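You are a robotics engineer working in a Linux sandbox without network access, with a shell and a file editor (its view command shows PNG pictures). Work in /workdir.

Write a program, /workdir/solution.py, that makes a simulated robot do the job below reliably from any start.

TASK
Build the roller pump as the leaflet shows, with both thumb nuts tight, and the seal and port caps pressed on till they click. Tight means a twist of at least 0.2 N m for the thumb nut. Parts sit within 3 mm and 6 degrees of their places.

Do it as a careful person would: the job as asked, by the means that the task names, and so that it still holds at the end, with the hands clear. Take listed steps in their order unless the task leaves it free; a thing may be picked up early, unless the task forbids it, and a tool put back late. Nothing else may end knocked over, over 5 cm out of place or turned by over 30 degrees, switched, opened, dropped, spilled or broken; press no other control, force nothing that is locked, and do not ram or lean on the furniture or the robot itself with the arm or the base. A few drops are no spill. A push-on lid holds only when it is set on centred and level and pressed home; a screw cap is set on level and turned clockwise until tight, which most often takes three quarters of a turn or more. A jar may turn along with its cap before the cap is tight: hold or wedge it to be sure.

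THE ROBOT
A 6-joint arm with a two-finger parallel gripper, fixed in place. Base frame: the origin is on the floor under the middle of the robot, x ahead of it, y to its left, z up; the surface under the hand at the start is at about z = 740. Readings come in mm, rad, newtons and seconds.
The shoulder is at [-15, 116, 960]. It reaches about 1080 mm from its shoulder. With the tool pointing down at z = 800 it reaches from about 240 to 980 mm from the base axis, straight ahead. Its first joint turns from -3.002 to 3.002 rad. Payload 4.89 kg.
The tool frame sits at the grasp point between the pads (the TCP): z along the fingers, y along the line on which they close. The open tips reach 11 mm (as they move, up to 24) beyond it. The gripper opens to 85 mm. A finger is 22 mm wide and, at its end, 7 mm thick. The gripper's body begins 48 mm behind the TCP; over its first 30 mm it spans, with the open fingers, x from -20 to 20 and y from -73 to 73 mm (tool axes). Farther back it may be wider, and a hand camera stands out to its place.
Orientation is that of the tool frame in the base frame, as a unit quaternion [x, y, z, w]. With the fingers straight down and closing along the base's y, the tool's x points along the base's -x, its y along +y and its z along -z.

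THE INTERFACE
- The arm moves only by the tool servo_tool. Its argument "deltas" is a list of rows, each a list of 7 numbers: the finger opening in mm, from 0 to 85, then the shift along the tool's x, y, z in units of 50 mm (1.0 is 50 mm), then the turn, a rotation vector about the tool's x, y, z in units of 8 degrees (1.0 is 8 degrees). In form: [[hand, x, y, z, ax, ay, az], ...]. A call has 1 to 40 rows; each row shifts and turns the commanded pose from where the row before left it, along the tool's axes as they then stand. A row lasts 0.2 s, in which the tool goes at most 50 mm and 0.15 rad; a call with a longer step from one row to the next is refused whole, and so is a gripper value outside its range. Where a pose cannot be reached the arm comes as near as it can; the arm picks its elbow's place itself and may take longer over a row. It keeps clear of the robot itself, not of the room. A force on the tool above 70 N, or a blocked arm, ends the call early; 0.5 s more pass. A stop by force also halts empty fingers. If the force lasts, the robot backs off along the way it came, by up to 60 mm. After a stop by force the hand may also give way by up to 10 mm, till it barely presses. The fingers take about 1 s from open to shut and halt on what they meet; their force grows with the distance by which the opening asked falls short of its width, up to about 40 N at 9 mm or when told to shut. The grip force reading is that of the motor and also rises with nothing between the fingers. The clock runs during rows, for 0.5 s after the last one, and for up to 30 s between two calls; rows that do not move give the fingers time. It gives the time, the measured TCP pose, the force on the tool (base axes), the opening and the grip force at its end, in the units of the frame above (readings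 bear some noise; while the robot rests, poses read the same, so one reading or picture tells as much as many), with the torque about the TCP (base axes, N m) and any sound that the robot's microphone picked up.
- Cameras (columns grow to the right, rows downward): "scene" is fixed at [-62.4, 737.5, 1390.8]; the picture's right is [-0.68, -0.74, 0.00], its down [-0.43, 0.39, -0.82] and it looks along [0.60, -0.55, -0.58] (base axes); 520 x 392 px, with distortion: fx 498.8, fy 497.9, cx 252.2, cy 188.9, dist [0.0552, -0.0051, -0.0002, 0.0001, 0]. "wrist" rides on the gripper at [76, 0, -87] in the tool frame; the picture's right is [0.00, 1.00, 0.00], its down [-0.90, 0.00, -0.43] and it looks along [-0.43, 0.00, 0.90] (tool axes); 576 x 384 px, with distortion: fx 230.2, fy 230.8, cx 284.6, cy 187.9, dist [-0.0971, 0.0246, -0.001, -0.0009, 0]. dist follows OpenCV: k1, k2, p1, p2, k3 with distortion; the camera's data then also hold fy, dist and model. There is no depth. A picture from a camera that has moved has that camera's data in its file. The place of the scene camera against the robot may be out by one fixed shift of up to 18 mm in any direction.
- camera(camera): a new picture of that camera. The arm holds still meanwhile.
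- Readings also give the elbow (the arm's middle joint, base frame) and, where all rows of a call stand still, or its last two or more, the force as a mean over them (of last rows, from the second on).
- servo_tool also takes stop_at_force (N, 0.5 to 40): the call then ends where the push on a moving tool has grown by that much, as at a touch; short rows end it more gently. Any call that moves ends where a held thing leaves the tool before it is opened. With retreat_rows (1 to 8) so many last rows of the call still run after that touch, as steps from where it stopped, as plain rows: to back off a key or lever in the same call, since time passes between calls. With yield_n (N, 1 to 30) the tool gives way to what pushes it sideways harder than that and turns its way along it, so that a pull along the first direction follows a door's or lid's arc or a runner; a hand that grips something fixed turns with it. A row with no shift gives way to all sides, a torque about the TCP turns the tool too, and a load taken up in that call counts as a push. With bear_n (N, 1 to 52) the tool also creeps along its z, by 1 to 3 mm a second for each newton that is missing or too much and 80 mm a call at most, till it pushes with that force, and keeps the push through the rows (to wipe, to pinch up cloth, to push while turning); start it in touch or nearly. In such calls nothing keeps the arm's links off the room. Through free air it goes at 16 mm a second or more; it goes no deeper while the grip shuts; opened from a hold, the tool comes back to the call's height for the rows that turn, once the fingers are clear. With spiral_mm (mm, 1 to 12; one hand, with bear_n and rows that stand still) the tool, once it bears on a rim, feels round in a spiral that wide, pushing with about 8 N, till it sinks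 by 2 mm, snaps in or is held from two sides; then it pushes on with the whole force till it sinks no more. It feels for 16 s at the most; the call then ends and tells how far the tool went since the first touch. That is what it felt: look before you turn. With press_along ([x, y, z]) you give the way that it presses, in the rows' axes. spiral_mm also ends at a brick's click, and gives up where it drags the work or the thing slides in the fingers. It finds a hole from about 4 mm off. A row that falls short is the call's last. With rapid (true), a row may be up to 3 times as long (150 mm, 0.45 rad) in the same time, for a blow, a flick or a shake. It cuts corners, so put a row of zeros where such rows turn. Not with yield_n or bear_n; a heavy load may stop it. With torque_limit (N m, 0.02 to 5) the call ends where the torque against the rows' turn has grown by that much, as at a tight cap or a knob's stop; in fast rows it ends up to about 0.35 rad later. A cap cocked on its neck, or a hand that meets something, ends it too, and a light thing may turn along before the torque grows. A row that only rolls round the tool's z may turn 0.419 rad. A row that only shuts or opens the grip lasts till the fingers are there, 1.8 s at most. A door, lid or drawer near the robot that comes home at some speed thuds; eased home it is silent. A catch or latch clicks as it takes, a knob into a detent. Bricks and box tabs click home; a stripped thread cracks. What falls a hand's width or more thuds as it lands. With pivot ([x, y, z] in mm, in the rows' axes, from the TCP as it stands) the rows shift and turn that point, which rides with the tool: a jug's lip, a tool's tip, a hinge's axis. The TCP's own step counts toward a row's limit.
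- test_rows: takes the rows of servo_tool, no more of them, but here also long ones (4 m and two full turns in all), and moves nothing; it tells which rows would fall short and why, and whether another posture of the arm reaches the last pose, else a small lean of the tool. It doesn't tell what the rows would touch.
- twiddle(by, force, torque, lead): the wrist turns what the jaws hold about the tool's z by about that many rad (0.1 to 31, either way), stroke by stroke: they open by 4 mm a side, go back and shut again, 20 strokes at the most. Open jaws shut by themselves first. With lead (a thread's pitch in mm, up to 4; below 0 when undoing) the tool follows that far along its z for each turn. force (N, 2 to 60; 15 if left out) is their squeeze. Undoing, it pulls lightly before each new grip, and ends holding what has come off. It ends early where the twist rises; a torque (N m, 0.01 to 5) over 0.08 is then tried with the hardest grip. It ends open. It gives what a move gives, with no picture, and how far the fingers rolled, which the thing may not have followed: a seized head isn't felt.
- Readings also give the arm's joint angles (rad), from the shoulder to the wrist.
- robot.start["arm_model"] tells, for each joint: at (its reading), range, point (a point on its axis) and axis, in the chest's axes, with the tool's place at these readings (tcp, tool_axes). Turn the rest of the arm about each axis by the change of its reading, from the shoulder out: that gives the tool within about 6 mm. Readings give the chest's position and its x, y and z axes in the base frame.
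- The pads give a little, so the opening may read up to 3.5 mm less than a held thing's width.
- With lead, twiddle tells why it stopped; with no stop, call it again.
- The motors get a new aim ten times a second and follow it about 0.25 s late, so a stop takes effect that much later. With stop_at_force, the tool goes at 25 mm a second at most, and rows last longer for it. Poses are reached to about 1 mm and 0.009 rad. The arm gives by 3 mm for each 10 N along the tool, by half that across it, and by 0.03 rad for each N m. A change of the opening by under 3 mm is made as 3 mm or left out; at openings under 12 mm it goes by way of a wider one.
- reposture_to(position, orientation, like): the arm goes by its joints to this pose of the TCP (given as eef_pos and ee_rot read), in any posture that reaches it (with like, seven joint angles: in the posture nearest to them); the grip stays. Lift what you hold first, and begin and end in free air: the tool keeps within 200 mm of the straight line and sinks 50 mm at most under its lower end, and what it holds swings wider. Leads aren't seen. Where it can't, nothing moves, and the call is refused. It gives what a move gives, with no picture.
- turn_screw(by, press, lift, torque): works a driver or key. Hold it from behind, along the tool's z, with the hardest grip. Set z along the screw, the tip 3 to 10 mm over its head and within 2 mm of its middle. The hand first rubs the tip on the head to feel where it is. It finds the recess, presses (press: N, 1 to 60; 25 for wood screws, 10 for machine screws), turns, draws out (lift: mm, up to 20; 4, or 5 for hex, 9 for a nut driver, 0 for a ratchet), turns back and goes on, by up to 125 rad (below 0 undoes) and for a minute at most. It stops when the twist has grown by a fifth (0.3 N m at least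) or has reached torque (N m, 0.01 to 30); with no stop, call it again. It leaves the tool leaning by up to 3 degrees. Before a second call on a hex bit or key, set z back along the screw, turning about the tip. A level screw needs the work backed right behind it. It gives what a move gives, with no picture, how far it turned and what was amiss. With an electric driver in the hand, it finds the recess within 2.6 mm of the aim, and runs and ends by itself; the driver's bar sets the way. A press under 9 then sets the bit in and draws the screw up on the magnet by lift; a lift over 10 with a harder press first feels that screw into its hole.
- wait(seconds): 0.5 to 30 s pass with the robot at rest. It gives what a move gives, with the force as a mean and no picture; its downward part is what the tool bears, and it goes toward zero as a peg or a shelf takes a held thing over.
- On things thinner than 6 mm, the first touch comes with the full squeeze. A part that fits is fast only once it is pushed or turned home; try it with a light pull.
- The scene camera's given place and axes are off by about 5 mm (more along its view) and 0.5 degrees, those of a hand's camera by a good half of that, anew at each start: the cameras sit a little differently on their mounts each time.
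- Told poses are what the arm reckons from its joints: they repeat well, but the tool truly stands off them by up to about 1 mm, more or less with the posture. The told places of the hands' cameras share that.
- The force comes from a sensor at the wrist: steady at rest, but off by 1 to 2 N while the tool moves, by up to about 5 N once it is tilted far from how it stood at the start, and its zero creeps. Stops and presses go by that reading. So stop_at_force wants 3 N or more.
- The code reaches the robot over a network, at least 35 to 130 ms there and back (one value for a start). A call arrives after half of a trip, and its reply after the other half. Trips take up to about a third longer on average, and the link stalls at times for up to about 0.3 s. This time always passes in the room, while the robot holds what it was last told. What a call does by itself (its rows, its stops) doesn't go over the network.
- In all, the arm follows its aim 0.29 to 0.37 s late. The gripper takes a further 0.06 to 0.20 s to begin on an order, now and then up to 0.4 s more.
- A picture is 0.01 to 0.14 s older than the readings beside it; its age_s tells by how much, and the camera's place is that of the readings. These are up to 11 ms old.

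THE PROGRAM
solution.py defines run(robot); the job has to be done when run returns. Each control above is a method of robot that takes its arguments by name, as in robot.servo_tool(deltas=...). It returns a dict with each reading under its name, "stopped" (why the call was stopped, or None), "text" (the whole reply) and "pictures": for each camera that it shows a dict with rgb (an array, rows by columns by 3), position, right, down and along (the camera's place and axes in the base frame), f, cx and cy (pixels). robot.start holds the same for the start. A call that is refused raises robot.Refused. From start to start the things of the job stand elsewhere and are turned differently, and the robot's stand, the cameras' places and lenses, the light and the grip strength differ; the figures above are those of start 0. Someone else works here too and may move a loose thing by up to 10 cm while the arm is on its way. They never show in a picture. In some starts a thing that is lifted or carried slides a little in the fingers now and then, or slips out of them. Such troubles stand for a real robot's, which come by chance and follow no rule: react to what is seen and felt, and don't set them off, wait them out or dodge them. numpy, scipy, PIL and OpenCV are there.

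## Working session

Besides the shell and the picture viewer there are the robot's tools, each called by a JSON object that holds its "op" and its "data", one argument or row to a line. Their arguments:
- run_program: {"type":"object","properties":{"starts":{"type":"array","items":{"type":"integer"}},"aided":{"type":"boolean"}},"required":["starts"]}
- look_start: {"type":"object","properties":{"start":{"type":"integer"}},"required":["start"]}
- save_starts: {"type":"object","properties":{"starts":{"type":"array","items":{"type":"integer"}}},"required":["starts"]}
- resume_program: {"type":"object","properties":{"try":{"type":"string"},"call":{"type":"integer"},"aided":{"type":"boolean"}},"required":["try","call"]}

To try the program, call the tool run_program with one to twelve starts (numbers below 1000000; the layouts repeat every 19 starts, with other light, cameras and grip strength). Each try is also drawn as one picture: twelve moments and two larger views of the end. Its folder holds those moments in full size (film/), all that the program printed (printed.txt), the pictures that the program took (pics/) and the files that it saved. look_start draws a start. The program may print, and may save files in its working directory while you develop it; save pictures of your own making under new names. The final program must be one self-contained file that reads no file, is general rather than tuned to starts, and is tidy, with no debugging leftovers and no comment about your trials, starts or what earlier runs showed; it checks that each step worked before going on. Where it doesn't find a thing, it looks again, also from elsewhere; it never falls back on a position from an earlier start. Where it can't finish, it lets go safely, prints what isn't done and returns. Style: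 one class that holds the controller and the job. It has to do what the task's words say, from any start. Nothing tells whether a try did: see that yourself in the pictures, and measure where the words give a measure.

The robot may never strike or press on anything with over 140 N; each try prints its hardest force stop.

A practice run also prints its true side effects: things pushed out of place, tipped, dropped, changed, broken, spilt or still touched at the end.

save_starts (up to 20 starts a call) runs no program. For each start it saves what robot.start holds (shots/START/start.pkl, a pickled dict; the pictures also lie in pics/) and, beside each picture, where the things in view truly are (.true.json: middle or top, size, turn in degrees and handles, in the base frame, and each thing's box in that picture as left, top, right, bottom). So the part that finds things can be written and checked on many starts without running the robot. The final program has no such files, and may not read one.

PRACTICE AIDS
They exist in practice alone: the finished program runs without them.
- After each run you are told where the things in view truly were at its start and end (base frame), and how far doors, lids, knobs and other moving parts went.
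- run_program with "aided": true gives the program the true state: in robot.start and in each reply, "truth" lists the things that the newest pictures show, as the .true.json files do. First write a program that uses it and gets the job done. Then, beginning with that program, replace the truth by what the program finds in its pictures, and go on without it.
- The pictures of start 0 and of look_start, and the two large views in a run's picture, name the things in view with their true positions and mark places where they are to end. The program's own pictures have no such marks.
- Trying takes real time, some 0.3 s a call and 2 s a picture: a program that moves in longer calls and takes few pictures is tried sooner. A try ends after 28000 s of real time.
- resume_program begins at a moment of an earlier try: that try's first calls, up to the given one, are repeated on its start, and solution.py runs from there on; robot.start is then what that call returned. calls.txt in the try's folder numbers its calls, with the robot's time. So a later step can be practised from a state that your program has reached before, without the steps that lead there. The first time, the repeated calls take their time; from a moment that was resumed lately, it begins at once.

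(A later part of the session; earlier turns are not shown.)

```bash
cd /workdir && sed -n 1,430p src/c_robot.py
```

```text
# ---------------------------------------------------------------- the job

def step(shape, at, foot, entry, release, leeway, probe, force=15, clicks=False):
    """One part to put in, in the body's frame. foot: its height when home. entry: the height at which
    its foot first meets something. release: that at which it is let go, or up to leeway higher.
    probe: where its top is felt and pressed (x, y, height, opening). force: the hardest press."""
    return Record(kind=shape, at=at, foot=foot, entry=entry, release=release, leeway=leeway,
                  probe=probe, force=force, clicks=clicks)


LEAFLET_STEPS = (
    *(step(DOWEL, at, 24, BODY_TOP, 30, 6.5, (*at, 74, 0), 62) for at in DOWELS),
    step(BUSHING, (0, 0), 24, BODY_TOP, 33, 3.5, (0, 0, BODY_TOP, 0), 62),
    step(WEAR_PLATE, (0, 0), 38, STUD_TOP, 38, 3, (0, 18, 42, 0)),
    step(CAM_RING, (0, 0), 42, STUD_TOP, 42, 3, (24, 19, 66, 0)),
    step(ROTOR, (0, 0), 26, 66, 26, 4, (0, 0, 110, 0)),
    *(step(ROLLER, pocket, 42, 66, 54, 6, None) for pocket in (0, 1, 4, 2, 3)),
    step(COVER, (0, 0), 66, 110, 66, 3, (27, 18, 78, 0)),
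    *(step(WASHER, at, 78, STUD_TOP, 79, 4, (*at, 82, 12)) for at in STUDS),
    *(step(NUT, at, 82, STUD_TOP, 86, 7, (*at, 97, 0), 0) for at in STUDS),
    step(SEAL, (0, 0), 78.6, 110, 79, 4, (0, 0, 91.6, 16), 60, clicks=True),
    *(step(CAP, at, 45.2, PORT_TOP, 46, 5, (*at, 63.2, 0), 60, clicks=True) for at in PORTS))
THREAD_PITCH, NUT_TORQUE = 1.25, 0.35
ATTEMPTS = 8
NEAR_GRID = (-75, 75), (-130, 0, 130)  # spots of a search: how far ahead of its middle, and how far aside
TABLE_GRID = (-185, -25, 135), range(450, -601, -175)
WIDE_GRID = (-230, -100, 50, 200, 330), range(620, -800, -170)


class PumpBuilder:
    """Drives the arm and does the job. A step that goes amiss raises RuntimeError and is tried anew."""

    def __init__(self, robot):
        self.robot = robot
        self.shoulder = np.add(robot.start["chest position"], robot.start["arm_model"]["point"][0])
        self.reading, self.tool = robot.start, pose_of(robot.start)
        self.aim, self.hand = self.tool.copy(), min(85.0, robot.start["opening"])
        self.mount = np.eye(4)
        self.table, self.table_colour = 740.0, None
        self.body = self.held = None
        self.to_do, self.fixed, self.loose, self.lost = list(LEAFLET_STEPS), [], [], []
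        self.misses, self.surveys, self.clicked = [], 0, False

    # ------------------------------------------------------------ moving

    def read(self, reply):
        self.reading, self.tool = reply, pose_of(reply)
        self.clicked |= bool(re.search("heard.*(snap|click)", reply["text"]))
        if self.held:
            self.held.thing.pose = self.tool @ self.held.offset
            if reply["opening"] < self.held.width - 4 or "left the tool" in (reply["stopped"] or ""):
                self.held.width = 0
                raise RuntimeError(f"the {self.held.thing.kind.name} slipped")

    def follow(self, poses, **options):
        """Sends the tool through the poses, one a row; tells whether it got to the last."""
        for first in range(0, len(poses), 40):
            part = poses[first:first + 40]
            steps = [inverse(before) @ after for before, after in zip([self.aim, *part], part)]
            rows = [[self.hand, *(each[:3, 3] / 50), *(rotation_of(each) / np.radians(8))] for each in steps]
            self.aim = part[-1]
            self.read(self.robot.servo_tool(deltas=np.array(rows).tolist(), **options))
            if self.reading["stopped"]:
                return False
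        return True

    def route(self, corners, stride):
        """Rows through the corners, eased at each."""
        poses = []
        for start, goal in zip(corners, corners[1:]):
            samples = between(self.shoulder, start, goal, np.linspace(0, 1, 9))
            turn = 8 * max(length(rotation_of(inverse(a) @ b)) for a, b in zip(samples, samples[1:]))
            rows = max(length(goal[:3, 3] - start[:3, 3]) / stride, turn / 0.12)
            if rows > 0.002:
                count = int(np.ceil(rows)) + 2
                pace = np.minimum(3, np.minimum(np.arange(count) + 1, count - np.arange(count)))
                poses += between(self.shoulder, start, goal, np.cumsum(pace) / pace.sum())
        return poses + [corners[-1]]

    def move(self, *corners, stride=15):
        """Moves through free air."""
        for _ in range(3):
            arrived = self.follow(self.route([self.aim, *corners], stride))
            miss = inverse(self.aim) @ self.tool
            if arrived and length(miss[:3, 3]) < 2.5 and length(rotation_of(miss)) < 0.018:
                self.aim = between(self.shoulder, self.aim, self.tool, [0.3])[0]
                return
            self.aim, corners = self.tool.copy(), corners[-1:]
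            if not arrived:
                break
        raise RuntimeError(f"the arm didn't get there: {self.reading['stopped']}")

    def settle(self, goal, point):
        """Works the play out of the joints, till a point of the tool stands right over its goal."""
        for _ in range(4):
            twist = rotation_of(goal @ inverse(self.tool))
            twist *= 0.7 * (length(twist) > 0.008)
            miss = carry(goal, point) - carry(self.tool, point)
            if length(miss[:2]) < 0.4 and not twist.any():
                break
            pivot = shifted(*carry(self.aim, point))
            self.follow([shifted(*miss[:2]) @ pivot @ turned(*twist) @ inverse(pivot) @ self.aim] * 2)

    def feel_along(self, way, force, stride=3.0):
        """Goes this way till the tool meets something; tells whether it did."""
        start, count = self.aim, int(length(way) / stride) + 1
        if self.follow([shifted(*way * (i + 1) / count) @ start for i in range(count)], stop_at_force=force):
            return False
        self.aim = shifted(*way * ((self.tool[:3, 3] - start[:3, 3]) @ way) / (way @ way)) @ start
        return True

    def rise(self, height):
        self.move(shifted(z=height) @ self.aim, stride=10)

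    def set_hand(self, opening):
        self.hand = opening
        self.follow([self.aim])

    def tip_height(self):
        return self.tool[2, 3] - tip_reach(self.reading["opening"]) - self.table

    # ------------------------------------------------------------ keeping clear

    def gaps(self, poses, opening, things=None, load=None):
        """How far the hand and the arm stay from everything at these poses; None if out of reach."""
        things = self.fixed + self.loose if things is None else things
        postures = [posture(self.shoulder, pose) for pose in poses]
        if not all(each.reachable for each in postures):
            return None
        points = hand_kind(round(opening)).points
        points = points if load is None else np.vstack([points, load])
        hand, links = np.vstack([carry(pose, points) for pose in poses]), np.vstack([p.links for p in postures])
        return np.r_[np.minimum(distance(things, hand), hand[:, 2] - self.table),
                     np.minimum(distance(things, links, 99), links[:, 2] - self.table) - 58]

    def has_room(self, poses, opening, least, things=None, load=None):
        gaps = self.gaps(poses, opening, things, load)
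        return gaps is not None and gaps.min() > least

    def best_pose(self, choices, opening, least, back_off=0, things=None):
        """Of (pose, label) pairs the one with most room and little turning, or None if none has room."""
        best, roll = (np.inf, None), posture(self.shoulder, self.tool).roll
        for pose, label in choices:
            poses = [shifted(z=z) @ pose for z in (2, 17, 35)]
            poses += [pose @ shifted(z=-back_off * share) for share in (0.4, 1) if back_off]
            if self.has_room(poses[:1], opening, least, things) and self.has_room(poses, opening, least, things):
                gaps, stance = self.gaps(poses, opening, things), posture(self.shoulder, pose)
                cost = ((9 - gaps).clip(0) ** 2).sum() + 30 * abs(stance.roll - roll) + 40 * abs(stance.roll)
                cost += 3 * max(0, stance.span - 760)
                best = min(best, (cost, (pose, label)), key=lambda entry: entry[0])
        return best[1]

    def travel(self, goal, opening=None):
        """Goes up, across and down to the goal, as low as is safe. Empty fingers take the opening."""
        width, load, hang = max(self.hand, opening or 0), None, 25
        if self.held:
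            width, load = self.reading["opening"], carry(inverse(self.tool), points_of(self.held.thing))
            hang = max(hang, -(load @ self.tool[2, :3]).min())
            load = np.vstack([load, load - self.bite() * self.tool[2, :3]])
        height = max(self.aim[2, 3], goal[2, 3], self.table + 100 + hang if apart(self.aim, goal) > 40 else 0)
        for extra, inward in sorted(product(range(0, 200, 15), (0, 60, 130)), key=sum):
            ends = [shifted(z=height + extra - pose[2, 3]) @ pose for pose in (self.aim, goal)]
            ways = [(self.shoulder - end[:3, 3])[:2] for end in ends]
            drawn = [shifted(*inward * way / length(way)) @ end for way, end in zip(ways, ends) if inward]
            corners = [ends[0], *drawn, ends[1]]
            if self.has_room([ends[0], *self.route(corners, 25)], width, 6, load=load):
                if opening is not None and opening != self.hand:
                    self.move(corners[0], stride=30)
                    self.hand = opening
                self.move(*corners, goal, stride=30 if self.held else 45)
                return
        raise RuntimeError("no free way there")

    def bite(self):
        """How far the held thing reaches in between the fingers, and so how far it may slide down."""
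        load = carry(inverse(self.tool), points_of(self.held.thing))
        return np.clip(tip_reach(self.reading["opening"]) - load[:, 2].min(), 8, 22)

    # ------------------------------------------------------------ looking

    def photo(self):
        picture = self.robot.camera(camera="wrist")["pictures"]["wrist"]
        return make_view(picture, self.tool, self.reading["opening"], self.mount)

    def look_at(self, spot, away=245, yaws=(0, 0.8, -0.8), leans=(0, 0.25, 0.5)):
        """A picture of the spot from the first pose that has room; a list, empty if none has."""
        sight = carry(turned(y=-0.26), UP)
        for lean, yaw in product(leans, yaws):
            pose = turned(z=yaw) @ turned(y=-lean) @ DOWN
            pose = shifted(*(spot - carry(pose, CAMERA_AT + away * sight))) @ pose
            if self.has_room([pose], 0, 15) and posture(self.shoulder, pose).span < 795:
                self.travel(pose, 0)
                return [self.photo()]
        return []

    def find_large(self, views, shape, centre, half):
        """The best fitting fixture of a kind in the pictures, or None."""
        things = [Record(kind=shape, pose=pose, rest=shape.rests[0])
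                  for pose in scan(views, shape, shape.rests[0], centre, half, self.table)[:6]]
        for thing in things:
            thing.share = fit(views, thing, [], [5, 5, 0, 0, 0, 0.05], reaches=(6, 4, 2.5, 2))
            thing.share *= has_colour(views, thing, [], self.table_colour)
        best = max(things, key=lambda thing: thing.share, default=None)
        return best if best and best.share > 0.3 else None

    def get_bearings(self):
        """Finds the pump body and the fixtures from high up, and calibrates the camera on the body."""
        views, centre, half = [], self.shoulder[:2] + [680, 100], np.array([400, 720])
        for radii, angles in (((480, 720), (0.75, 0.15, -0.45)), ((380, 620), (-0.75, -0.15, 0.45, 1.0))):
            for row, radius in enumerate(radii):
                for angle in angles[::-1 if row else 1]:
                    place = self.shoulder[:2] + radius * np.array([np.cos(angle), np.sin(angle)])
                    self.hand = 0
                    self.move(shifted(*place, self.table + 310) @ DOWN, stride=45)
                    views.append(self.photo())
            self.table_colour = np.median(np.vstack([view.image[150:210, 150:420] for view in views]), (0, 1))
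            self.body = self.find_large(views, BODY, centre, half)
            if self.body:
                break
        else:
            raise RuntimeError("the pump body is nowhere to be seen")
        behind = self.body.pose[:2, 3] + [210, 0], np.array([150, 450])
        self.fixed = [thing for thing in (self.body, self.find_large(views, LEAFLET, *behind)) if thing]
        self.calibrate(views)
        self.fixed += filter(None, (self.find_large(views, shape, centre, half) for shape in (TRAY, STAND)))

    def calibrate(self, far_views):
        """Fits the body and the camera's mount to pictures from all round, and feels the body's height."""
        views = []
        for along, yaw, away, lean in ((0, 0, 240, 0.35), (90, -0.8, 260, 0), (0, -1.6, 200, 0), (-60, -2.3, 200, 0),
                                       (-110, 0, 200, 0), (110, 0, 200, 0), (-90, 0.8, 260, 0), (60, 2.3, 200, 0),
                                       (0, 1.6, 200, 0)):
            views += self.look_at(carry(self.body.pose, [along, 0, BODY_TOP]), away, (yaw,), (lean, 0.3))
        slack, mount_slack = [5, 5, 2, 0, 0, 0.05], [4, 4, 3, 0.01, 0.01, 0.01]
        if fit(views, self.body, [], slack, None, (8, 6, 4, 2.5, 1.5), mount_slack) < LIKELY:
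            raise RuntimeError("the pump body doesn't show clearly")
        self.table = self.body.pose[2, 3]
        self.table += self.feel_top(0, 20, BODY_TOP, 0) - BODY_TOP
        self.rise(30)
        self.body.pose[2, 3], slack[2] = self.table, 0
        for view in far_views:
            view.pose = view.told @ inverse(views[0].told) @ views[0].pose
        fit(views + far_views, self.body, [], slack, None, (2.5, 2.5, 1.5), mount_slack)
        self.mount = inverse(views[0].told) @ views[0].pose
        around = carry(self.body.pose, [(x, y, 0) for x in range(-300, 300, 10) for y in range(-200, 100, 10)])
        self.table_colour = np.median(colours(views, around, self.fixed), 0)

    def look_closer(self, thing, far_views=()):
        """Judges a doubtful thing anew, by close pictures from several sides."""
        sides = ((1.5, 1), (0.5, 0), (-0.5, 0), (-1.5, -1)) if thing.rest == "askew" else ((0.7, 0), (-0.7, 0))
        views = [view for yaws in sides for view in self.look_at(middle_of(thing), 190, yaws)]
        views += far_views if len(views) < len(sides) else ()
        thing.share = judge(views, thing, self.all_but(thing), self.table_colour, 2 + (thing.rest == "askew"))

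    def still_there(self, thing, views, slack=2):
        """Fits a loose thing to new pictures; it is lost if they don't show it."""
        before = thing.pose
        if judge(views, thing, self.all_but(thing), self.table_colour, slack) > FAINT:
            return True
        thing.pose = before
        self.lose(thing)
        return False

    def survey(self, centre, grid, sought=None, least=LIKELY):
        """Looks at the table round the centre, each time from another side, and takes stock of the parts there.
        The sought kind may rest in any way; least is how sure a steel rod has to be."""
        spots = [np.r_[centre + [x, y], self.table] for row, x in enumerate(grid[0]) for y in grid[1][::(-1) ** row]]
        leaflet = [thing for thing in self.fixed if thing.kind is LEAFLET]
        spots = np.array([spot for spot in spots if distance(leaflet, spot[None])[0] > -30]).reshape(-1, 3)
        if sought and len(spots):
            spots[distance([self.body], spots) < 20, 2] += BODY_TOP
        yaws, self.surveys = np.roll([0, 0.6, -0.6], self.surveys), self.surveys + 1
        views = [view for spot in spots for view in self.look_at(spot, yaws=yaws)]
        if not views:
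            return
        scene = (spots[:, :2].min(0) - 110, spots[:, :2].max(0) + 130), self.table, self.table_colour
        for thing in self.loose:
            if length((middle_of(thing) - spots)[:, :2]).min() < 125:
                self.still_there(thing, views)
        for shape in filter(self.lacking, PARTS):
            known, wanted, checked = self.fixed + self.loose, self.lacking(shape), []
            found = detect(views, shape, wanted, known, *scene)
            if shape is sought:
                found = distinct(found + detect_askew(views, shape, known, *scene, self.open_places(shape)))
            found = [thing for thing in found if sum(length(middle_of(thing) - miss) < 3 for miss in self.misses) < 2]
            for thing in found[:wanted + 3]:
                if sum(other.share > SURE for other in checked) < wanted:
                    if thing.share < SURE or shape is sought:
                        self.look_closer(thing, views)
                    steel = shape in (DOWEL, ROLLER) and thing.rest != "askew"
                    checked += [thing] * bool(thing.share > (least if steel else LIKELY))
            self.loose += distinct(checked)[:wanted]

    def take_stock(self):
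        """Surveys the table. The plate rest's wide-set ribs lie under the washers, its close-set ones under the plate."""
        self.survey(self.body.pose[:2, 3], TABLE_GRID)
        for stand in (thing for thing in self.fixed if thing.kind is STAND):
            lead = sum(carry(inverse(stand.pose), middle_of(thing))[0] * (1 if thing.kind is WEAR_PLATE else -1)
                       for thing in self.loose
                       if thing.kind in (WEAR_PLATE, WASHER) and distance([stand], middle_of(thing)[None])[0] < 20)
            stand.pose = stand.pose @ turned(z=np.pi * (lead < 0))

    def all_but(self, thing):
        return [other for other in self.fixed + self.loose if other is not thing]

    def lacking(self, shape):
        return shape.count - sum(thing.kind is shape for thing in self.fixed + self.loose)

    def forget(self, thing):
        self.loose = [other for other in self.loose if other is not thing]

    def lose(self, thing):
        self.forget(thing)
        self.lost.append(thing)

    def is_on_pump(self, thing):
        x, y, z = carry(inverse(self.body.pose), points_of(thing)).T
        return bool(((np.abs(x) < 107) & (np.abs(y) < 45) & (z > BODY_TOP - 3)).any())

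    def look_for_lost(self):
        """Looks for each lost thing round where it was last known to be."""
        for thing in list(self.lost):
            if self.lacking(thing.kind):
                self.survey(middle_of(thing)[:2], NEAR_GRID, thing.kind)
            self.lost = [other for other in self.lost if other is not thing]

    def find(self, shape):
        """A loose part of the kind, first of all one that lies on the pump. It is looked for ever more widely."""
        self.look_for_lost()
        for grid, least in ((None, None), (TABLE_GRID, LIKELY), (TABLE_GRID, FAINT), (WIDE_GRID, FAINT)):
            if grid:
                self.survey(self.body.pose[:2, 3], grid, shape, least)
            found = [thing for thing in self.loose if thing.kind is shape]
            if found:
                return max(found, key=lambda thing: (self.is_on_pump(thing), thing.share))
        raise LookupError(f"the {shape.name} is nowhere to be seen")

    # ------------------------------------------------------------ taking and putting down

    def headings(self, thing, count):
        """So many yaws all round, squared up with the thing or, if it is round, with its nearest neighbour."""
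        if thing.kind.fold != 1:
            above = middle_of(thing)[None] + 5 * UP
            thing = min((other for other in self.fixed + self.loose if other.kind.tops),
                        key=lambda other: distance([other], above, 99)[0])
        return yaw_of(thing.pose) + np.linspace(0, TURN, count, False)

    def lying_grips(self, thing):
        """Grips with the hand leaning toward the thing's top, from which it can be stood up; then upright
        ones, by its sides and by its ends. Gives each batch with its width."""
        shape, (width, heights) = thing.kind, thing.kind.grip
        along = heights[0] + 4 if shape is ROTOR else max(16, shape.height / 2)
        middle, depth = shape.height / 2, min(shape.solids[0, 3] - 1.5, 11) * UP
        ends = [thing.pose]
        if shape.rests is ROLLS and shape is not ROTOR:
            ends.append(thing.pose @ shifted(z=shape.height) @ turned(x=np.pi))

        def grips(spots, lean, offset, rolls=(0, np.pi), across=width, swings=(0,)):
            return across, [(tips_at(carry(pose, spot * UP) - depth, np.arctan2(*-pose[1::-1, 2]) + swing, lean, offset,
                                     across) @ turned(z=roll), pose)
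                            for pose, spot, swing, roll in product(ends, spots, swings, rolls)]

        for lean, roll in ((0.87, 0), (0.78, 0), (0.7, np.pi)):
            yield grips([along], lean, 11, [roll])
        if shape is ROTOR:
            yield grips([54, 3], 0, 0)
            return
        for spots in ([middle], [middle / 2, 1.5 * middle], [-2, 2 * middle + 2]):
            yield grips(spots, 0, 0)
        for lean, offset in ((0, 0), (0, 5), (0, 9), (0.35, 9)):
            yield grips([middle], lean, offset, across=shape.height, swings=(TURN / 4, -TURN / 4))

    def standing_grips(self, thing):
        """Grips from straight above, then off the middle of the pads, then with the hand leaning."""
        shape, (width, heights) = thing.kind, thing.kind.grip
        offsets = ((5, -5), (7.5, -7.5)) if shape is ROLLER else ((0,), (4, -4))
        ways = [(0, height, each) for each in offsets for height in heights]
        ways += [(side * lean, max(heights[0], (11 - offset) * np.sin(lean) + 0.6), (side * offset,))
                 for lean, offset in ((0.3, 5), (0.15, -7.5), (0.5, 5), (0.7, 5)) for side in (1, -1)]
        foot, yaws = thing.pose[:3, 3], self.headings(thing, 2 if shape.fold == 1 else 24)
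        if thing.rest == "inverted":
            ways, foot = [(lean, 9.5, (0,)) for lean in (0.78, -0.78)], foot - shape.height * UP
        for lean, height, each in ways:
            yield width, [(tips_at(foot + height * UP, yaw, lean, offset, width), thing.pose)
                          for yaw in yaws for offset in each]

    def other_grips(self, thing):
        """Grips across any two opposite faces, however the thing rests; the deepest first."""
        for bite, leans, (face, width, closings) in product((12, 5, 2.5), ((0,), (0.4, -0.4), (0.75, -0.75)),
                                                            faces_of(thing)):
            for stations in ((0,), (0.6, -0.6), (1, -1)):
                tools = [pinch(face, width, *way, bite) for way in product(closings, leans, stations)]
                yield width, [(tool, thing.pose) for tool in tools
                              if ways_to_rest(thing.kind, inverse(thing.pose) @ tool)]

    def plan_grip(self, thing):
        """The handiest grip with room round it: the tool's pose, the width and the opening before; or None."""
        usual = {"askew": [], "lying": [self.lying_grips]}.get(thing.rest, [self.standing_grips])
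        for grips, least in product([*usual, self.other_grips], (2.2, 1.2)):
            for (width, choices), spare in product(grips(thing), (16, 10, 7)):
                lower = shifted(z=tip_reach(width) - tip_reach(width + spare))
                best = self.best_pose([(tool @ lower, pose) for tool, pose in choices], width + spare, least, 45)
                if best:
                    thing.pose = best[1]
                    return best[0] @ inverse(lower), width, width + spare
        return None

    def drag(self, thing):
        """Moves a thing that can't be gripped where it is. The shut finger tips press on its middle and draw it
        to where there is more room, and nearer the arm if it is far out."""
        def cost(shift):
            reach = length((top + shift - self.shoulder)[:2])
            amiss = max(0, reach - 800, 450 - reach, self.body.pose[0, 3] - 180 - (top + shift)[0])
            return 0.3 * amiss + 0.05 * length(shift) - min(30, distance(others, points + shift, 30).min())

        others, points, top = self.all_but(thing), points_of(thing), middle_of(thing)
        top[2] = points[length((points - top)[:, :2]) < 6, 2].max()
        tightest = min(0, distance(others, points).min()) - 0.5
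        shifts = [far * turned(z=yaw)[:3, 0] for far in (40, 80, 150) for yaw in self.headings(thing, 24)]
        for shift in sorted(shifts, key=cost):
            path = np.linspace(0 * shift, shift, int(length(shift) / 6))
            if distance(others, np.vstack([points + UP + each for each in path])).min() < tightest:
                continue
            for lean, swing in product((0, 0.35, 0.55, 0.7), np.array([2, 0, 1, 3]) * TURN / 4):
                start = tips_at(top, np.arctan2(shift[1], shift[0]) + swing, lean, 11 * (lean > 0), 0)
                if self.has_room([shifted(*each) @ start for each in (30 * UP, *path)], 0, 1.5, others):
                    self.travel(shifted(z=30) @ start, 0)
                    self.lose(thing)
```

```bash
cd /workdir && sed -n 430,850p src/c_robot.py
```

```text
                    self.lose(thing)
                    if self.feel_along(-UP * (45 if thing.kind.tops else 33), 6):
                        self.follow([shifted(z=-1) @ self.aim])
                    self.feel_along(shift, 25, 5)
                    thing.pose = shifted(*(self.tool - start)[:2, 3]) @ thing.pose
                    return self.rise(40)
        raise RuntimeError(f"no room to take the {thing.kind.name}")

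    def pick(self, thing, tool, width, opening):
        """Looks at the thing from close by, takes it, checks its width and lifts it."""
        grip = inverse(thing.pose) @ tool
        self.travel(tool @ shifted(z=-45), opening)
        if not self.still_there(thing, [self.photo()], 3):
            self.misses.append(middle_of(thing))
            raise RuntimeError(f"the {thing.kind.name} isn't where it was")
        tool = thing.pose @ grip
        self.move(tool @ shifted(z=-30))
        self.settle(tool @ shifted(z=-30), [0, 0, 24])
        self.feel_along(tool[:3, 2] * (tool[:3, 2] @ (tool[:3, 3] - self.tool[:3, 3])), 7, 5)
        if length(tool[:3, 3] - self.tool[:3, 3]) < 3.5:
            self.set_hand(0)
        if self.hand or abs(self.reading["opening"] - width) > 2.5:
            self.misses.append(middle_of(thing))
            self.lose(thing)
            self.set_hand(opening)
            self.move(tool @ shifted(z=-45))
            raise RuntimeError(f"the fingers missed the {thing.kind.name}")
        self.forget(thing)
        self.held = Record(thing=thing, offset=squared_up(thing, self.tool), width=self.reading["opening"])
        if thing.kind is NUT and self.job_under(thing):
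            self.unscrew()
        self.rise(20)

    def check_held(self, view):
        """Takes into account how the held thing has slid, if the picture shows that it has; tells how far."""
        held = self.held.thing
        slack = [3, 0.5, 3, 0.02, 0.1, 0.02] if held.kind.fold == 1 else [2, 0.3, 2, 0, 0.05, 0]
        fits = [Record(kind=held.kind, pose=shifted(z=-drop) @ held.pose) for drop in (0, *np.arange(7, self.bite(), 4))]
        for each in fits:
            each.share = fit([view], each, self.fixed, slack, self.tool @ shifted(z=18), (6, 4, 2.5, 1.5, 1.5))
        seen = max(fits, key=lambda each: each.share - 0.3 * (each is not fits[0]))
        before, now = (carry(thing.pose, held.kind.edges[:, :3]) for thing in (held, seen))
        shown = visible(view, before, [held], held)
        moved = length(project(view, now) - project(view, before))[shown]
        if seen.share < (LIKELY if seen is fits[0] else SURE) or (moved > 2.5).sum() <= 0.2 * len(moved):
            return 0.0
        self.held.offset, held.pose = inverse(self.tool) @ seen.pose, seen.pose
        return length(now - before).max()

    def let_go(self, spare=7):
        thing, width, self.held = self.held.thing, self.held.width, None
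        self.set_hand(min(85, width + spare))
        return thing

    def free_spots(self):
        """Spots on the table, well within reach and clear of everything, the nearest first."""
        spots = self.body.pose[:3, 3] + [(x, y, 0) for x in range(-180, 121, 40) for y in range(-440, 401, 40)]
        room = distance(self.fixed + self.loose, spots, 99) > 45
        spots = spots[room & (np.abs(length((spots - self.shoulder)[:, :2]) - 640) < 180)]
        return spots[np.argsort(length(spots - self.tool[:3, 3]))]

    def plan_set_down(self):
        """The tool's pose that puts the held thing on the table, and its rest there: upright if the grip allows,
        else so that there is room to turn it further."""
        shape, hold, opening = self.held.thing.kind, inverse(self.held.offset), self.reading["opening"] + 9
        points = np.vstack([skin(shape.solids, 8), carry(hold @ shifted(z=1), skin(hand_solids(opening)[:2], 20))])
        for rest, resting in [*ways_to_rest(shape, hold), ("askew", DOWN @ self.held.offset)]:
            resting = shifted(*-carry(resting, shape.solids[0, :3])[:2], -carry(resting, points)[:, 2].min()) @ resting
            for spot in self.free_spots():
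                poses = [shifted(*spot) @ turned(z=yaw) @ resting for yaw in np.linspace(0, TURN, 12, False)]
                choices = [(pose @ hold, None) for pose in poses
                           if distance(self.fixed + self.loose, carry(pose, points)).min() > 18
                           and self.can_turn_further(Record(kind=shape, pose=pose, rest=rest))]
                best = self.best_pose(choices, opening, 2.5, 45)
                if best:
                    return best[0], rest
        raise RuntimeError(f"no room to put the {shape.name} down")

    def can_turn_further(self, thing):
        """Whether there is room for the leaning grip that a thing needs unless it is upright."""
        if thing.rest not in ("lying", "inverted"):
            return True
        grips = self.lying_grips(thing) if thing.rest == "lying" else self.standing_grips(thing)
        return any(self.best_pose(choices, width + 12, 2.2, 45) for width, choices in islice(grips, 2))

    def set_down(self):
        """Puts the held thing on the table, upright if the grip allows, and looks how it has come to rest."""
        shape, (tool, rest) = self.held.thing.kind, self.plan_set_down()
        self.travel(shifted(z=self.bite() + 8) @ tool)
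        self.feel_along(-UP * (self.bite() + 18), 4, 1.5)
        thing = self.let_go(9)
        thing.rest = rest
        if rest != "askew":
            thing.pose[2, 3] = self.table + rest_pose(shape, rest)[2, 3]
        self.loose.append(thing)
        self.move(self.aim @ shifted(z=-45))
        if rest in ("askew", *likely_rests(shape)):
            self.look_closer(thing)
            if thing.share < LIKELY:
                self.lose(thing)

    def obstacles(self, wanted):
        """The loose things that lie on the pump or on the wanted part, and those that stand close to it."""
        points = points_of(wanted)
        others = sorted((other for other in self.loose if other is not wanted),
                        key=lambda other: distance([other], points).min())
        near = [other for other in others if distance([other], points).min() < 22]
        riders = [other for other in near if distance([wanted], middle_of(other)[None] - 12 * UP)[0] < 3
                  and middle_of(other)[2] > middle_of(wanted)[2] + 3 and (wanted.kind.tops or other.kind.tops)]
        return riders + list(filter(self.is_on_pump, others)), near

    def fetch(self, wanted):
        """Takes the part in an upright grip, or else does something toward that: clears it, drags it or stands
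        it up. Tells whether it is now held."""
        in_the_way, near = self.obstacles(wanted)
        for thing in in_the_way[:1] or [wanted, *near]:
            grip = self.plan_grip(thing)
            if grip:
                self.pick(thing, *grip)
                if thing is wanted and thing.rest != "askew" and self.held.offset[2, 2] < -0.995:
                    return True
                self.set_down()
                return False
            if thing.rest == "askew":
                break
        self.drag((in_the_way or [wanted])[0])
        return False

    # ------------------------------------------------------------ putting in

    def push(self, lowest, most):
        """Presses down in small steps, keeping the side load off, till the tips are this low, the force
        is this high or something clicks. Gives how low the tips got and leaves the tool unloaded."""
        start, hold, zero = self.aim, self.tool[:2, 3], np.array(self.reading["force"]) * [1, 1, 0]
        pan = posture(self.shoulder, start).pan
        side, depth, load = np.zeros(2), 0.0, 0.0
        while load < most and self.tip_height() > lowest and not self.clicked and depth < 60:
            depth += np.clip(0.35 * (most - load), 1, 3)
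            goal = shifted(*(side - 0.05 * load * np.array([np.cos(pan), np.sin(pan)])), -depth) @ start
            wiggle = [shifted(*xy) @ goal for xy in ((1, 0), (0, 1), (-1, 0), (0, -1))] if load > 0.55 * most else []
            if not self.follow(wiggle + [goal] * 2):
                self.aim = self.tool.copy()
                return self.tip_height()
            force = self.reading["force"] - zero
            side += 0.5 * (hold - self.tool[:2, 3]) + 0.06 * force[:2]
            load = force[2]
        reached = self.tip_height()
        self.follow(self.route([self.aim, shifted(z=self.tool[2, 3] + 0.5 - start[2, 3]) @ start], 8))
        return reached

    def bear(self, **options):
        """Lets the tool bear down by itself, then takes the load off."""
        self.follow([self.aim] * 6, **options)
        self.aim = shifted(z=-0.4 * max(0, self.reading["force"][2])) @ self.tool
        self.follow([self.tool] * 2)

    def over_pump(self, point, opening, above):
        """Takes the finger tips so far above a point of the pump; gives the tool's pose with the tips at it."""
        choices = [(tips_at(point, yaw, 0, 0, opening), None) for yaw in self.headings(self.body, 24)]
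        best = self.best_pose(choices, opening, 0.5, things=self.fixed)
        if best is None:
            raise RuntimeError("no room for the fingers over the pump")
        self.travel(shifted(z=above) @ best[0], opening)
        self.settle(shifted(z=above) @ best[0], [0, 0, 24])
        return best[0]

    def feel_top(self, x, y, height, opening):
        """Feels with the finger tips how high the pump is at this place of the body."""
        self.over_pump(carry(self.body.pose, [x, y, height + 3]), opening, 14)
        self.feel_along(-25 * UP, 4, 2)
        return self.tip_height()

    def rotor(self):
        return next(thing for thing in self.fixed if thing.kind is ROTOR)

    def place_of(self, job):
        """The pose that the part has when it is home."""
        if job.kind is not ROLLER:
            return self.body.pose @ shifted(*job.at, job.foot)
        angle = wrapped(yaw_of(inverse(self.body.pose) @ self.rotor().pose), TURN / 5) + job.at * TURN / 5
        return self.body.pose @ turned(z=angle) @ shifted(14.7 + 0.3 * np.cos(angle), 0, job.foot)

    def open_places(self, shape):
        """Poses that a part of the kind would have if it had fallen into its place, or part of the way."""
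        return [shifted(z=proud) @ self.place_of(job) @ turned(z=yaw)
                for job in self.to_do if job.kind is shape and shape is self.to_do[0].kind
                for proud in np.arange(0, job.entry - job.foot + 1, 7)
                for yaw in ((0, 0.42, -0.42) if shape is ROTOR else (0,))]

    def job_under(self, thing):
        """The step in whose place a loose part sits, well past its entry, or None."""
        for job in self.to_do:
            if job.kind is thing.kind and job.kind is self.to_do[0].kind:
                off = inverse(self.place_of(job)) @ thing.pose
                highest = {ROLLER.name: 4, ROTOR.name: 8}.get(job.kind.name, job.entry - job.foot - 4)
                if (length(off[:2, 3]) < 3.5 and off[2, 3] < highest and off[2, 2] > 0.96 and
                        (job.kind.fold != 1 or off[0, 0] > 0.96)):
                    return job
        return None

    def insert(self, job):
        """Carries the held part over its place and lowers it in, feeling for the way if it must."""
        def tool_at(height, place):
            return shifted(z=height - job.foot) @ place @ inverse(self.held.offset)

        def to_go():
            return self.held.thing.pose[2, 3] - self.table - job.release

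        places = [self.place_of(job) @ turned(z=yaw) for yaw in np.linspace(0, TURN, job.kind.fold or 36, False)]
        for _ in range(3):
            best = self.best_pose([(tool_at(job.release, place), place) for place in places],
                                  self.held.width + 7, 0.3, things=self.fixed)
            if best is None:
                raise RuntimeError(f"no room to put the {job.kind.name} in with this grip")
            self.travel(tool_at(job.entry + 6 + self.bite(), best[1]))
            view = self.photo()
            if self.check_held(view) < 3:
                break
        seen = Record(kind=BODY, pose=self.body.pose)
        fit([view], seen, self.fixed[1:] + [self.held.thing], [0.5, 0.5, 0, 0, 0, 0], reaches=(2.5, 1.5))
        place = seen.pose @ inverse(self.body.pose) @ best[1]
        self.move(tool_at(job.entry + 4, place))
        self.settle(tool_at(job.entry + 4, place), self.held.offset[:3, 3])
        self.clicked = False
        stuck = 0
        while to_go() > job.leeway:
            before = to_go()
            if stuck == 0:
                self.feel_along(-UP * (before + (0 if job.kind in (ROLLER, BUSHING) else 3)), 6)
            elif stuck == 1:
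                self.bear(bear_n=10)
                if to_go() > job.leeway:
                    self.check_held(self.photo())
            elif stuck < 4:
                self.bear(bear_n=20 if job.kind in (DOWEL, BUSHING) else 11, spiral_mm=4)
            else:
                raise RuntimeError(f"the {job.kind.name} won't go in")
            stuck = 0 if stuck and to_go() < before - 1.5 else stuck + 1

    def twiddle(self, sense, goal, **options):
        """Turns the gripped nut along its thread till the wrist's stop has this in it; tells whether it did."""
        self.held = None
        for _ in range(5):
            self.read(self.robot.twiddle(by=31 * sense, lead=THREAD_PITCH * sense, **options))
            self.aim, self.hand = self.tool.copy(), self.reading["opening"]
            if goal in (self.reading["stopped"] or ""):
                return True
        return False

    def unscrew(self):
        """Takes the held nut off its stud."""
        held = self.held
        if not self.twiddle(-1, "off"):
            self.lose(held.thing)
            raise RuntimeError("the thumb nut won't come off")
        self.set_hand(0)
        self.held = held

    def look_into_ring(self, side):
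        """A picture of the rotor from the side of this pose, to which the rotor's turn is fitted."""
        rotor, offset = self.rotor(), side[:3, 3] - self.body.pose[:3, 3]
        yaw = np.arctan2(-offset[1], -offset[0])
        views = self.look_at(carry(rotor.pose, 40 * UP), 185, wrapped(yaw + np.array([0, 0.6, -0.6, 1.2, -1.2])))
        others, found = self.all_but(rotor), []
        for turn in (0,) if self.fixed[-1].kind is ROLLER else (0, 0.25, -0.25, 0.5, -0.5):
            seen = Record(kind=ROTOR, pose=rotor.pose @ turned(z=turn))
            found.append((fit(views, seen, others, [0.3, 0.3, 0, 0, 0, 0.1]) - 0.1 * bool(turn), seen.pose))
        rotor.pose = max(found, key=lambda entry: entry[0])[1]
        return views

    def pocket_is_full(self, job):
        """Whether a roller's grey top shows in the pocket, where else the brass wear plate does."""
        views = self.look_into_ring(self.place_of(job))
        top = np.vstack([arc(radius, ROLLER.height + 0.2)[:, :3] for radius in (1.5, 3, 4)])
        return has_colour(views, Record(kind=ROLLER, pose=self.place_of(job)), self.fixed, self.table_colour, top)

    def true_rotor(self):
        """Turns the rotor by its shaft till its pockets stand as the leaflet shows them."""
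        for _ in range(3):
            self.look_into_ring(self.tool @ shifted(x=CAMERA_AT[0]))
            askew = wrapped(yaw_of(inverse(self.body.pose) @ self.rotor().pose), TURN / 5)
            if abs(askew) < 0.035:
                return
            shaft = carry(self.body.pose, [0, 0, 100])
            tool = self.over_pump(shaft, 26, 20)
            self.move(tool)
            self.settle(tool, [0, 0, 24])
            self.set_hand(0)
            self.move(self.aim @ turned(z=askew))
            self.set_hand(26)
            self.rise(20)
            for thing in self.fixed:
                if thing.kind in (ROTOR, ROLLER):
                    thing.pose = self.body.pose @ turned(z=-askew) @ inverse(self.body.pose) @ thing.pose

    def press_home(self, job, proud):
        """Feels how far the part stands too high, and presses it down if it does or has yet to click."""
        x, y, height, opening = job.probe
        proud = self.feel_top(x, y, height + proud, opening) - height
        for _ in range(3):
            if job.force and proud > -2 and not self.clicked and (proud > 1 or job.clicks):
                proud = self.push(height - 2 if job.clicks else height + 0.3, job.force) - height
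        self.rise(15)
        return proud

    def drive_home(self, job, thing, fast=True):
        """Drives home a part that is in its place and checks that it is home. If not, it is loose again."""
        home = self.place_of(job)
        proud = 0 if job.kind in (NUT, ROLLER) else max(0, thing.pose[2, 3] - home[2, 3])
        thing.pose = shifted(z=proud) @ home
        self.lose(thing)
        self.fixed.append(thing)
        try:
            proud = self.press_home(job, proud) if job.probe else 0 if self.pocket_is_full(job) else -np.inf
        finally:
            self.fixed.pop()
        if proud < -2:
            self.misses.append(middle_of(thing))
            raise RuntimeError(f"the {job.kind.name} isn't in its place")
        thing.pose = shifted(z=max(0, proud)) @ home
        self.lost.pop()
        if not fast or proud > (0.8 if job.clicks and not self.clicked else 2):
            thing.rest, thing.share = "stuck", 1.0
            self.loose.append(thing)
            raise RuntimeError(f"the {job.kind.name} isn't home")
        self.fixed.append(thing)
        self.to_do = [other for other in self.to_do if other is not job]

    def seat(self, job):
        """Lets go of the part that has gone in, a dowel once it sticks and a nut once it is tight."""
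        thing, fast = self.held.thing, True
        if job.kind is DOWEL:
            self.push(self.tip_height() - 7, 18)
        self.lost.append(thing)
        if job.kind is NUT:
            fast = self.twiddle(1, "torque asked", torque=NUT_TORQUE)
        else:
            self.let_go()
        self.rise(12)
        self.lost.pop()
        self.drive_home(job, thing, fast)

    # ------------------------------------------------------------ the whole job

    def recover(self):
        """After a mishap: gets the hand up and empty."""
        self.aim = self.tool.copy()
        self.rise(max(10, self.table + 150 - self.tool[2, 3]))
        if self.held and self.reading["opening"] < 2.5:
            self.lose(self.held.thing)
            self.held = None
        if self.held:
            self.held.width = self.reading["opening"]
            self.set_down()

    def persist(self, action, *arguments):
        """Tries the action till it works."""
        for failures in range(ATTEMPTS):
            try:
                if failures:
                    self.recover()
                return action(*arguments)
            except (RuntimeError, self.robot.Refused) as trouble:
                print(f"{trouble}; trying again")
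        raise LookupError("too many attempts failed")

    def put_in(self, job):
        """Puts in a part of the job's kind. One that has fallen into a place of its kind is left there."""
        for _ in range(12):
            self.look_for_lost()
            if job.kind is ROLLER and self.lacking(ROLLER) and self.pocket_is_full(job):
                return self.drive_home(job, Record(kind=ROLLER))
            part = self.find(job.kind)
            if part.kind is not NUT and part.rest != "stuck" and self.job_under(part):
                return self.drive_home(self.job_under(part), part)
            if self.fetch(part):
                self.insert(job)
                return self.seat(job)
        raise RuntimeError(f"no good grip on the {job.kind.name}")

    def do(self, job):
        self.clicked = False
        if job.kind is COVER or job.kind is ROLLER and job.at == 0:
            self.persist(self.true_rotor)
        self.persist(self.put_in, job)

    def withdraw(self):
        """Leaves the hand empty and well above the work."""
        for action in (self.recover, self.lower_and_open, lambda: self.rise(80)):
            try:
                action()
            except (RuntimeError, self.robot.Refused) as trouble:
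                print(trouble)
                self.aim = self.tool.copy()

    def lower_and_open(self):
        """Lets go of what can't be put down properly, as low as it gets."""
        if self.held:
            self.held.width = 0
            self.feel_along(-UP * self.tip_height(), 4)
            self.held = None
            self.set_hand(85)

    def build(self):
        try:
            self.persist(self.get_bearings)
            self.persist(self.take_stock)
            while self.to_do:
                self.do(self.to_do[0])
            print("The pump is built.")
        except LookupError as trouble:
            print(f"Stopped: {trouble}. Not put in: {', '.join(job.kind.name for job in self.to_do)}.")
        self.withdraw()


def run(robot):
    PumpBuilder(robot).build()
```

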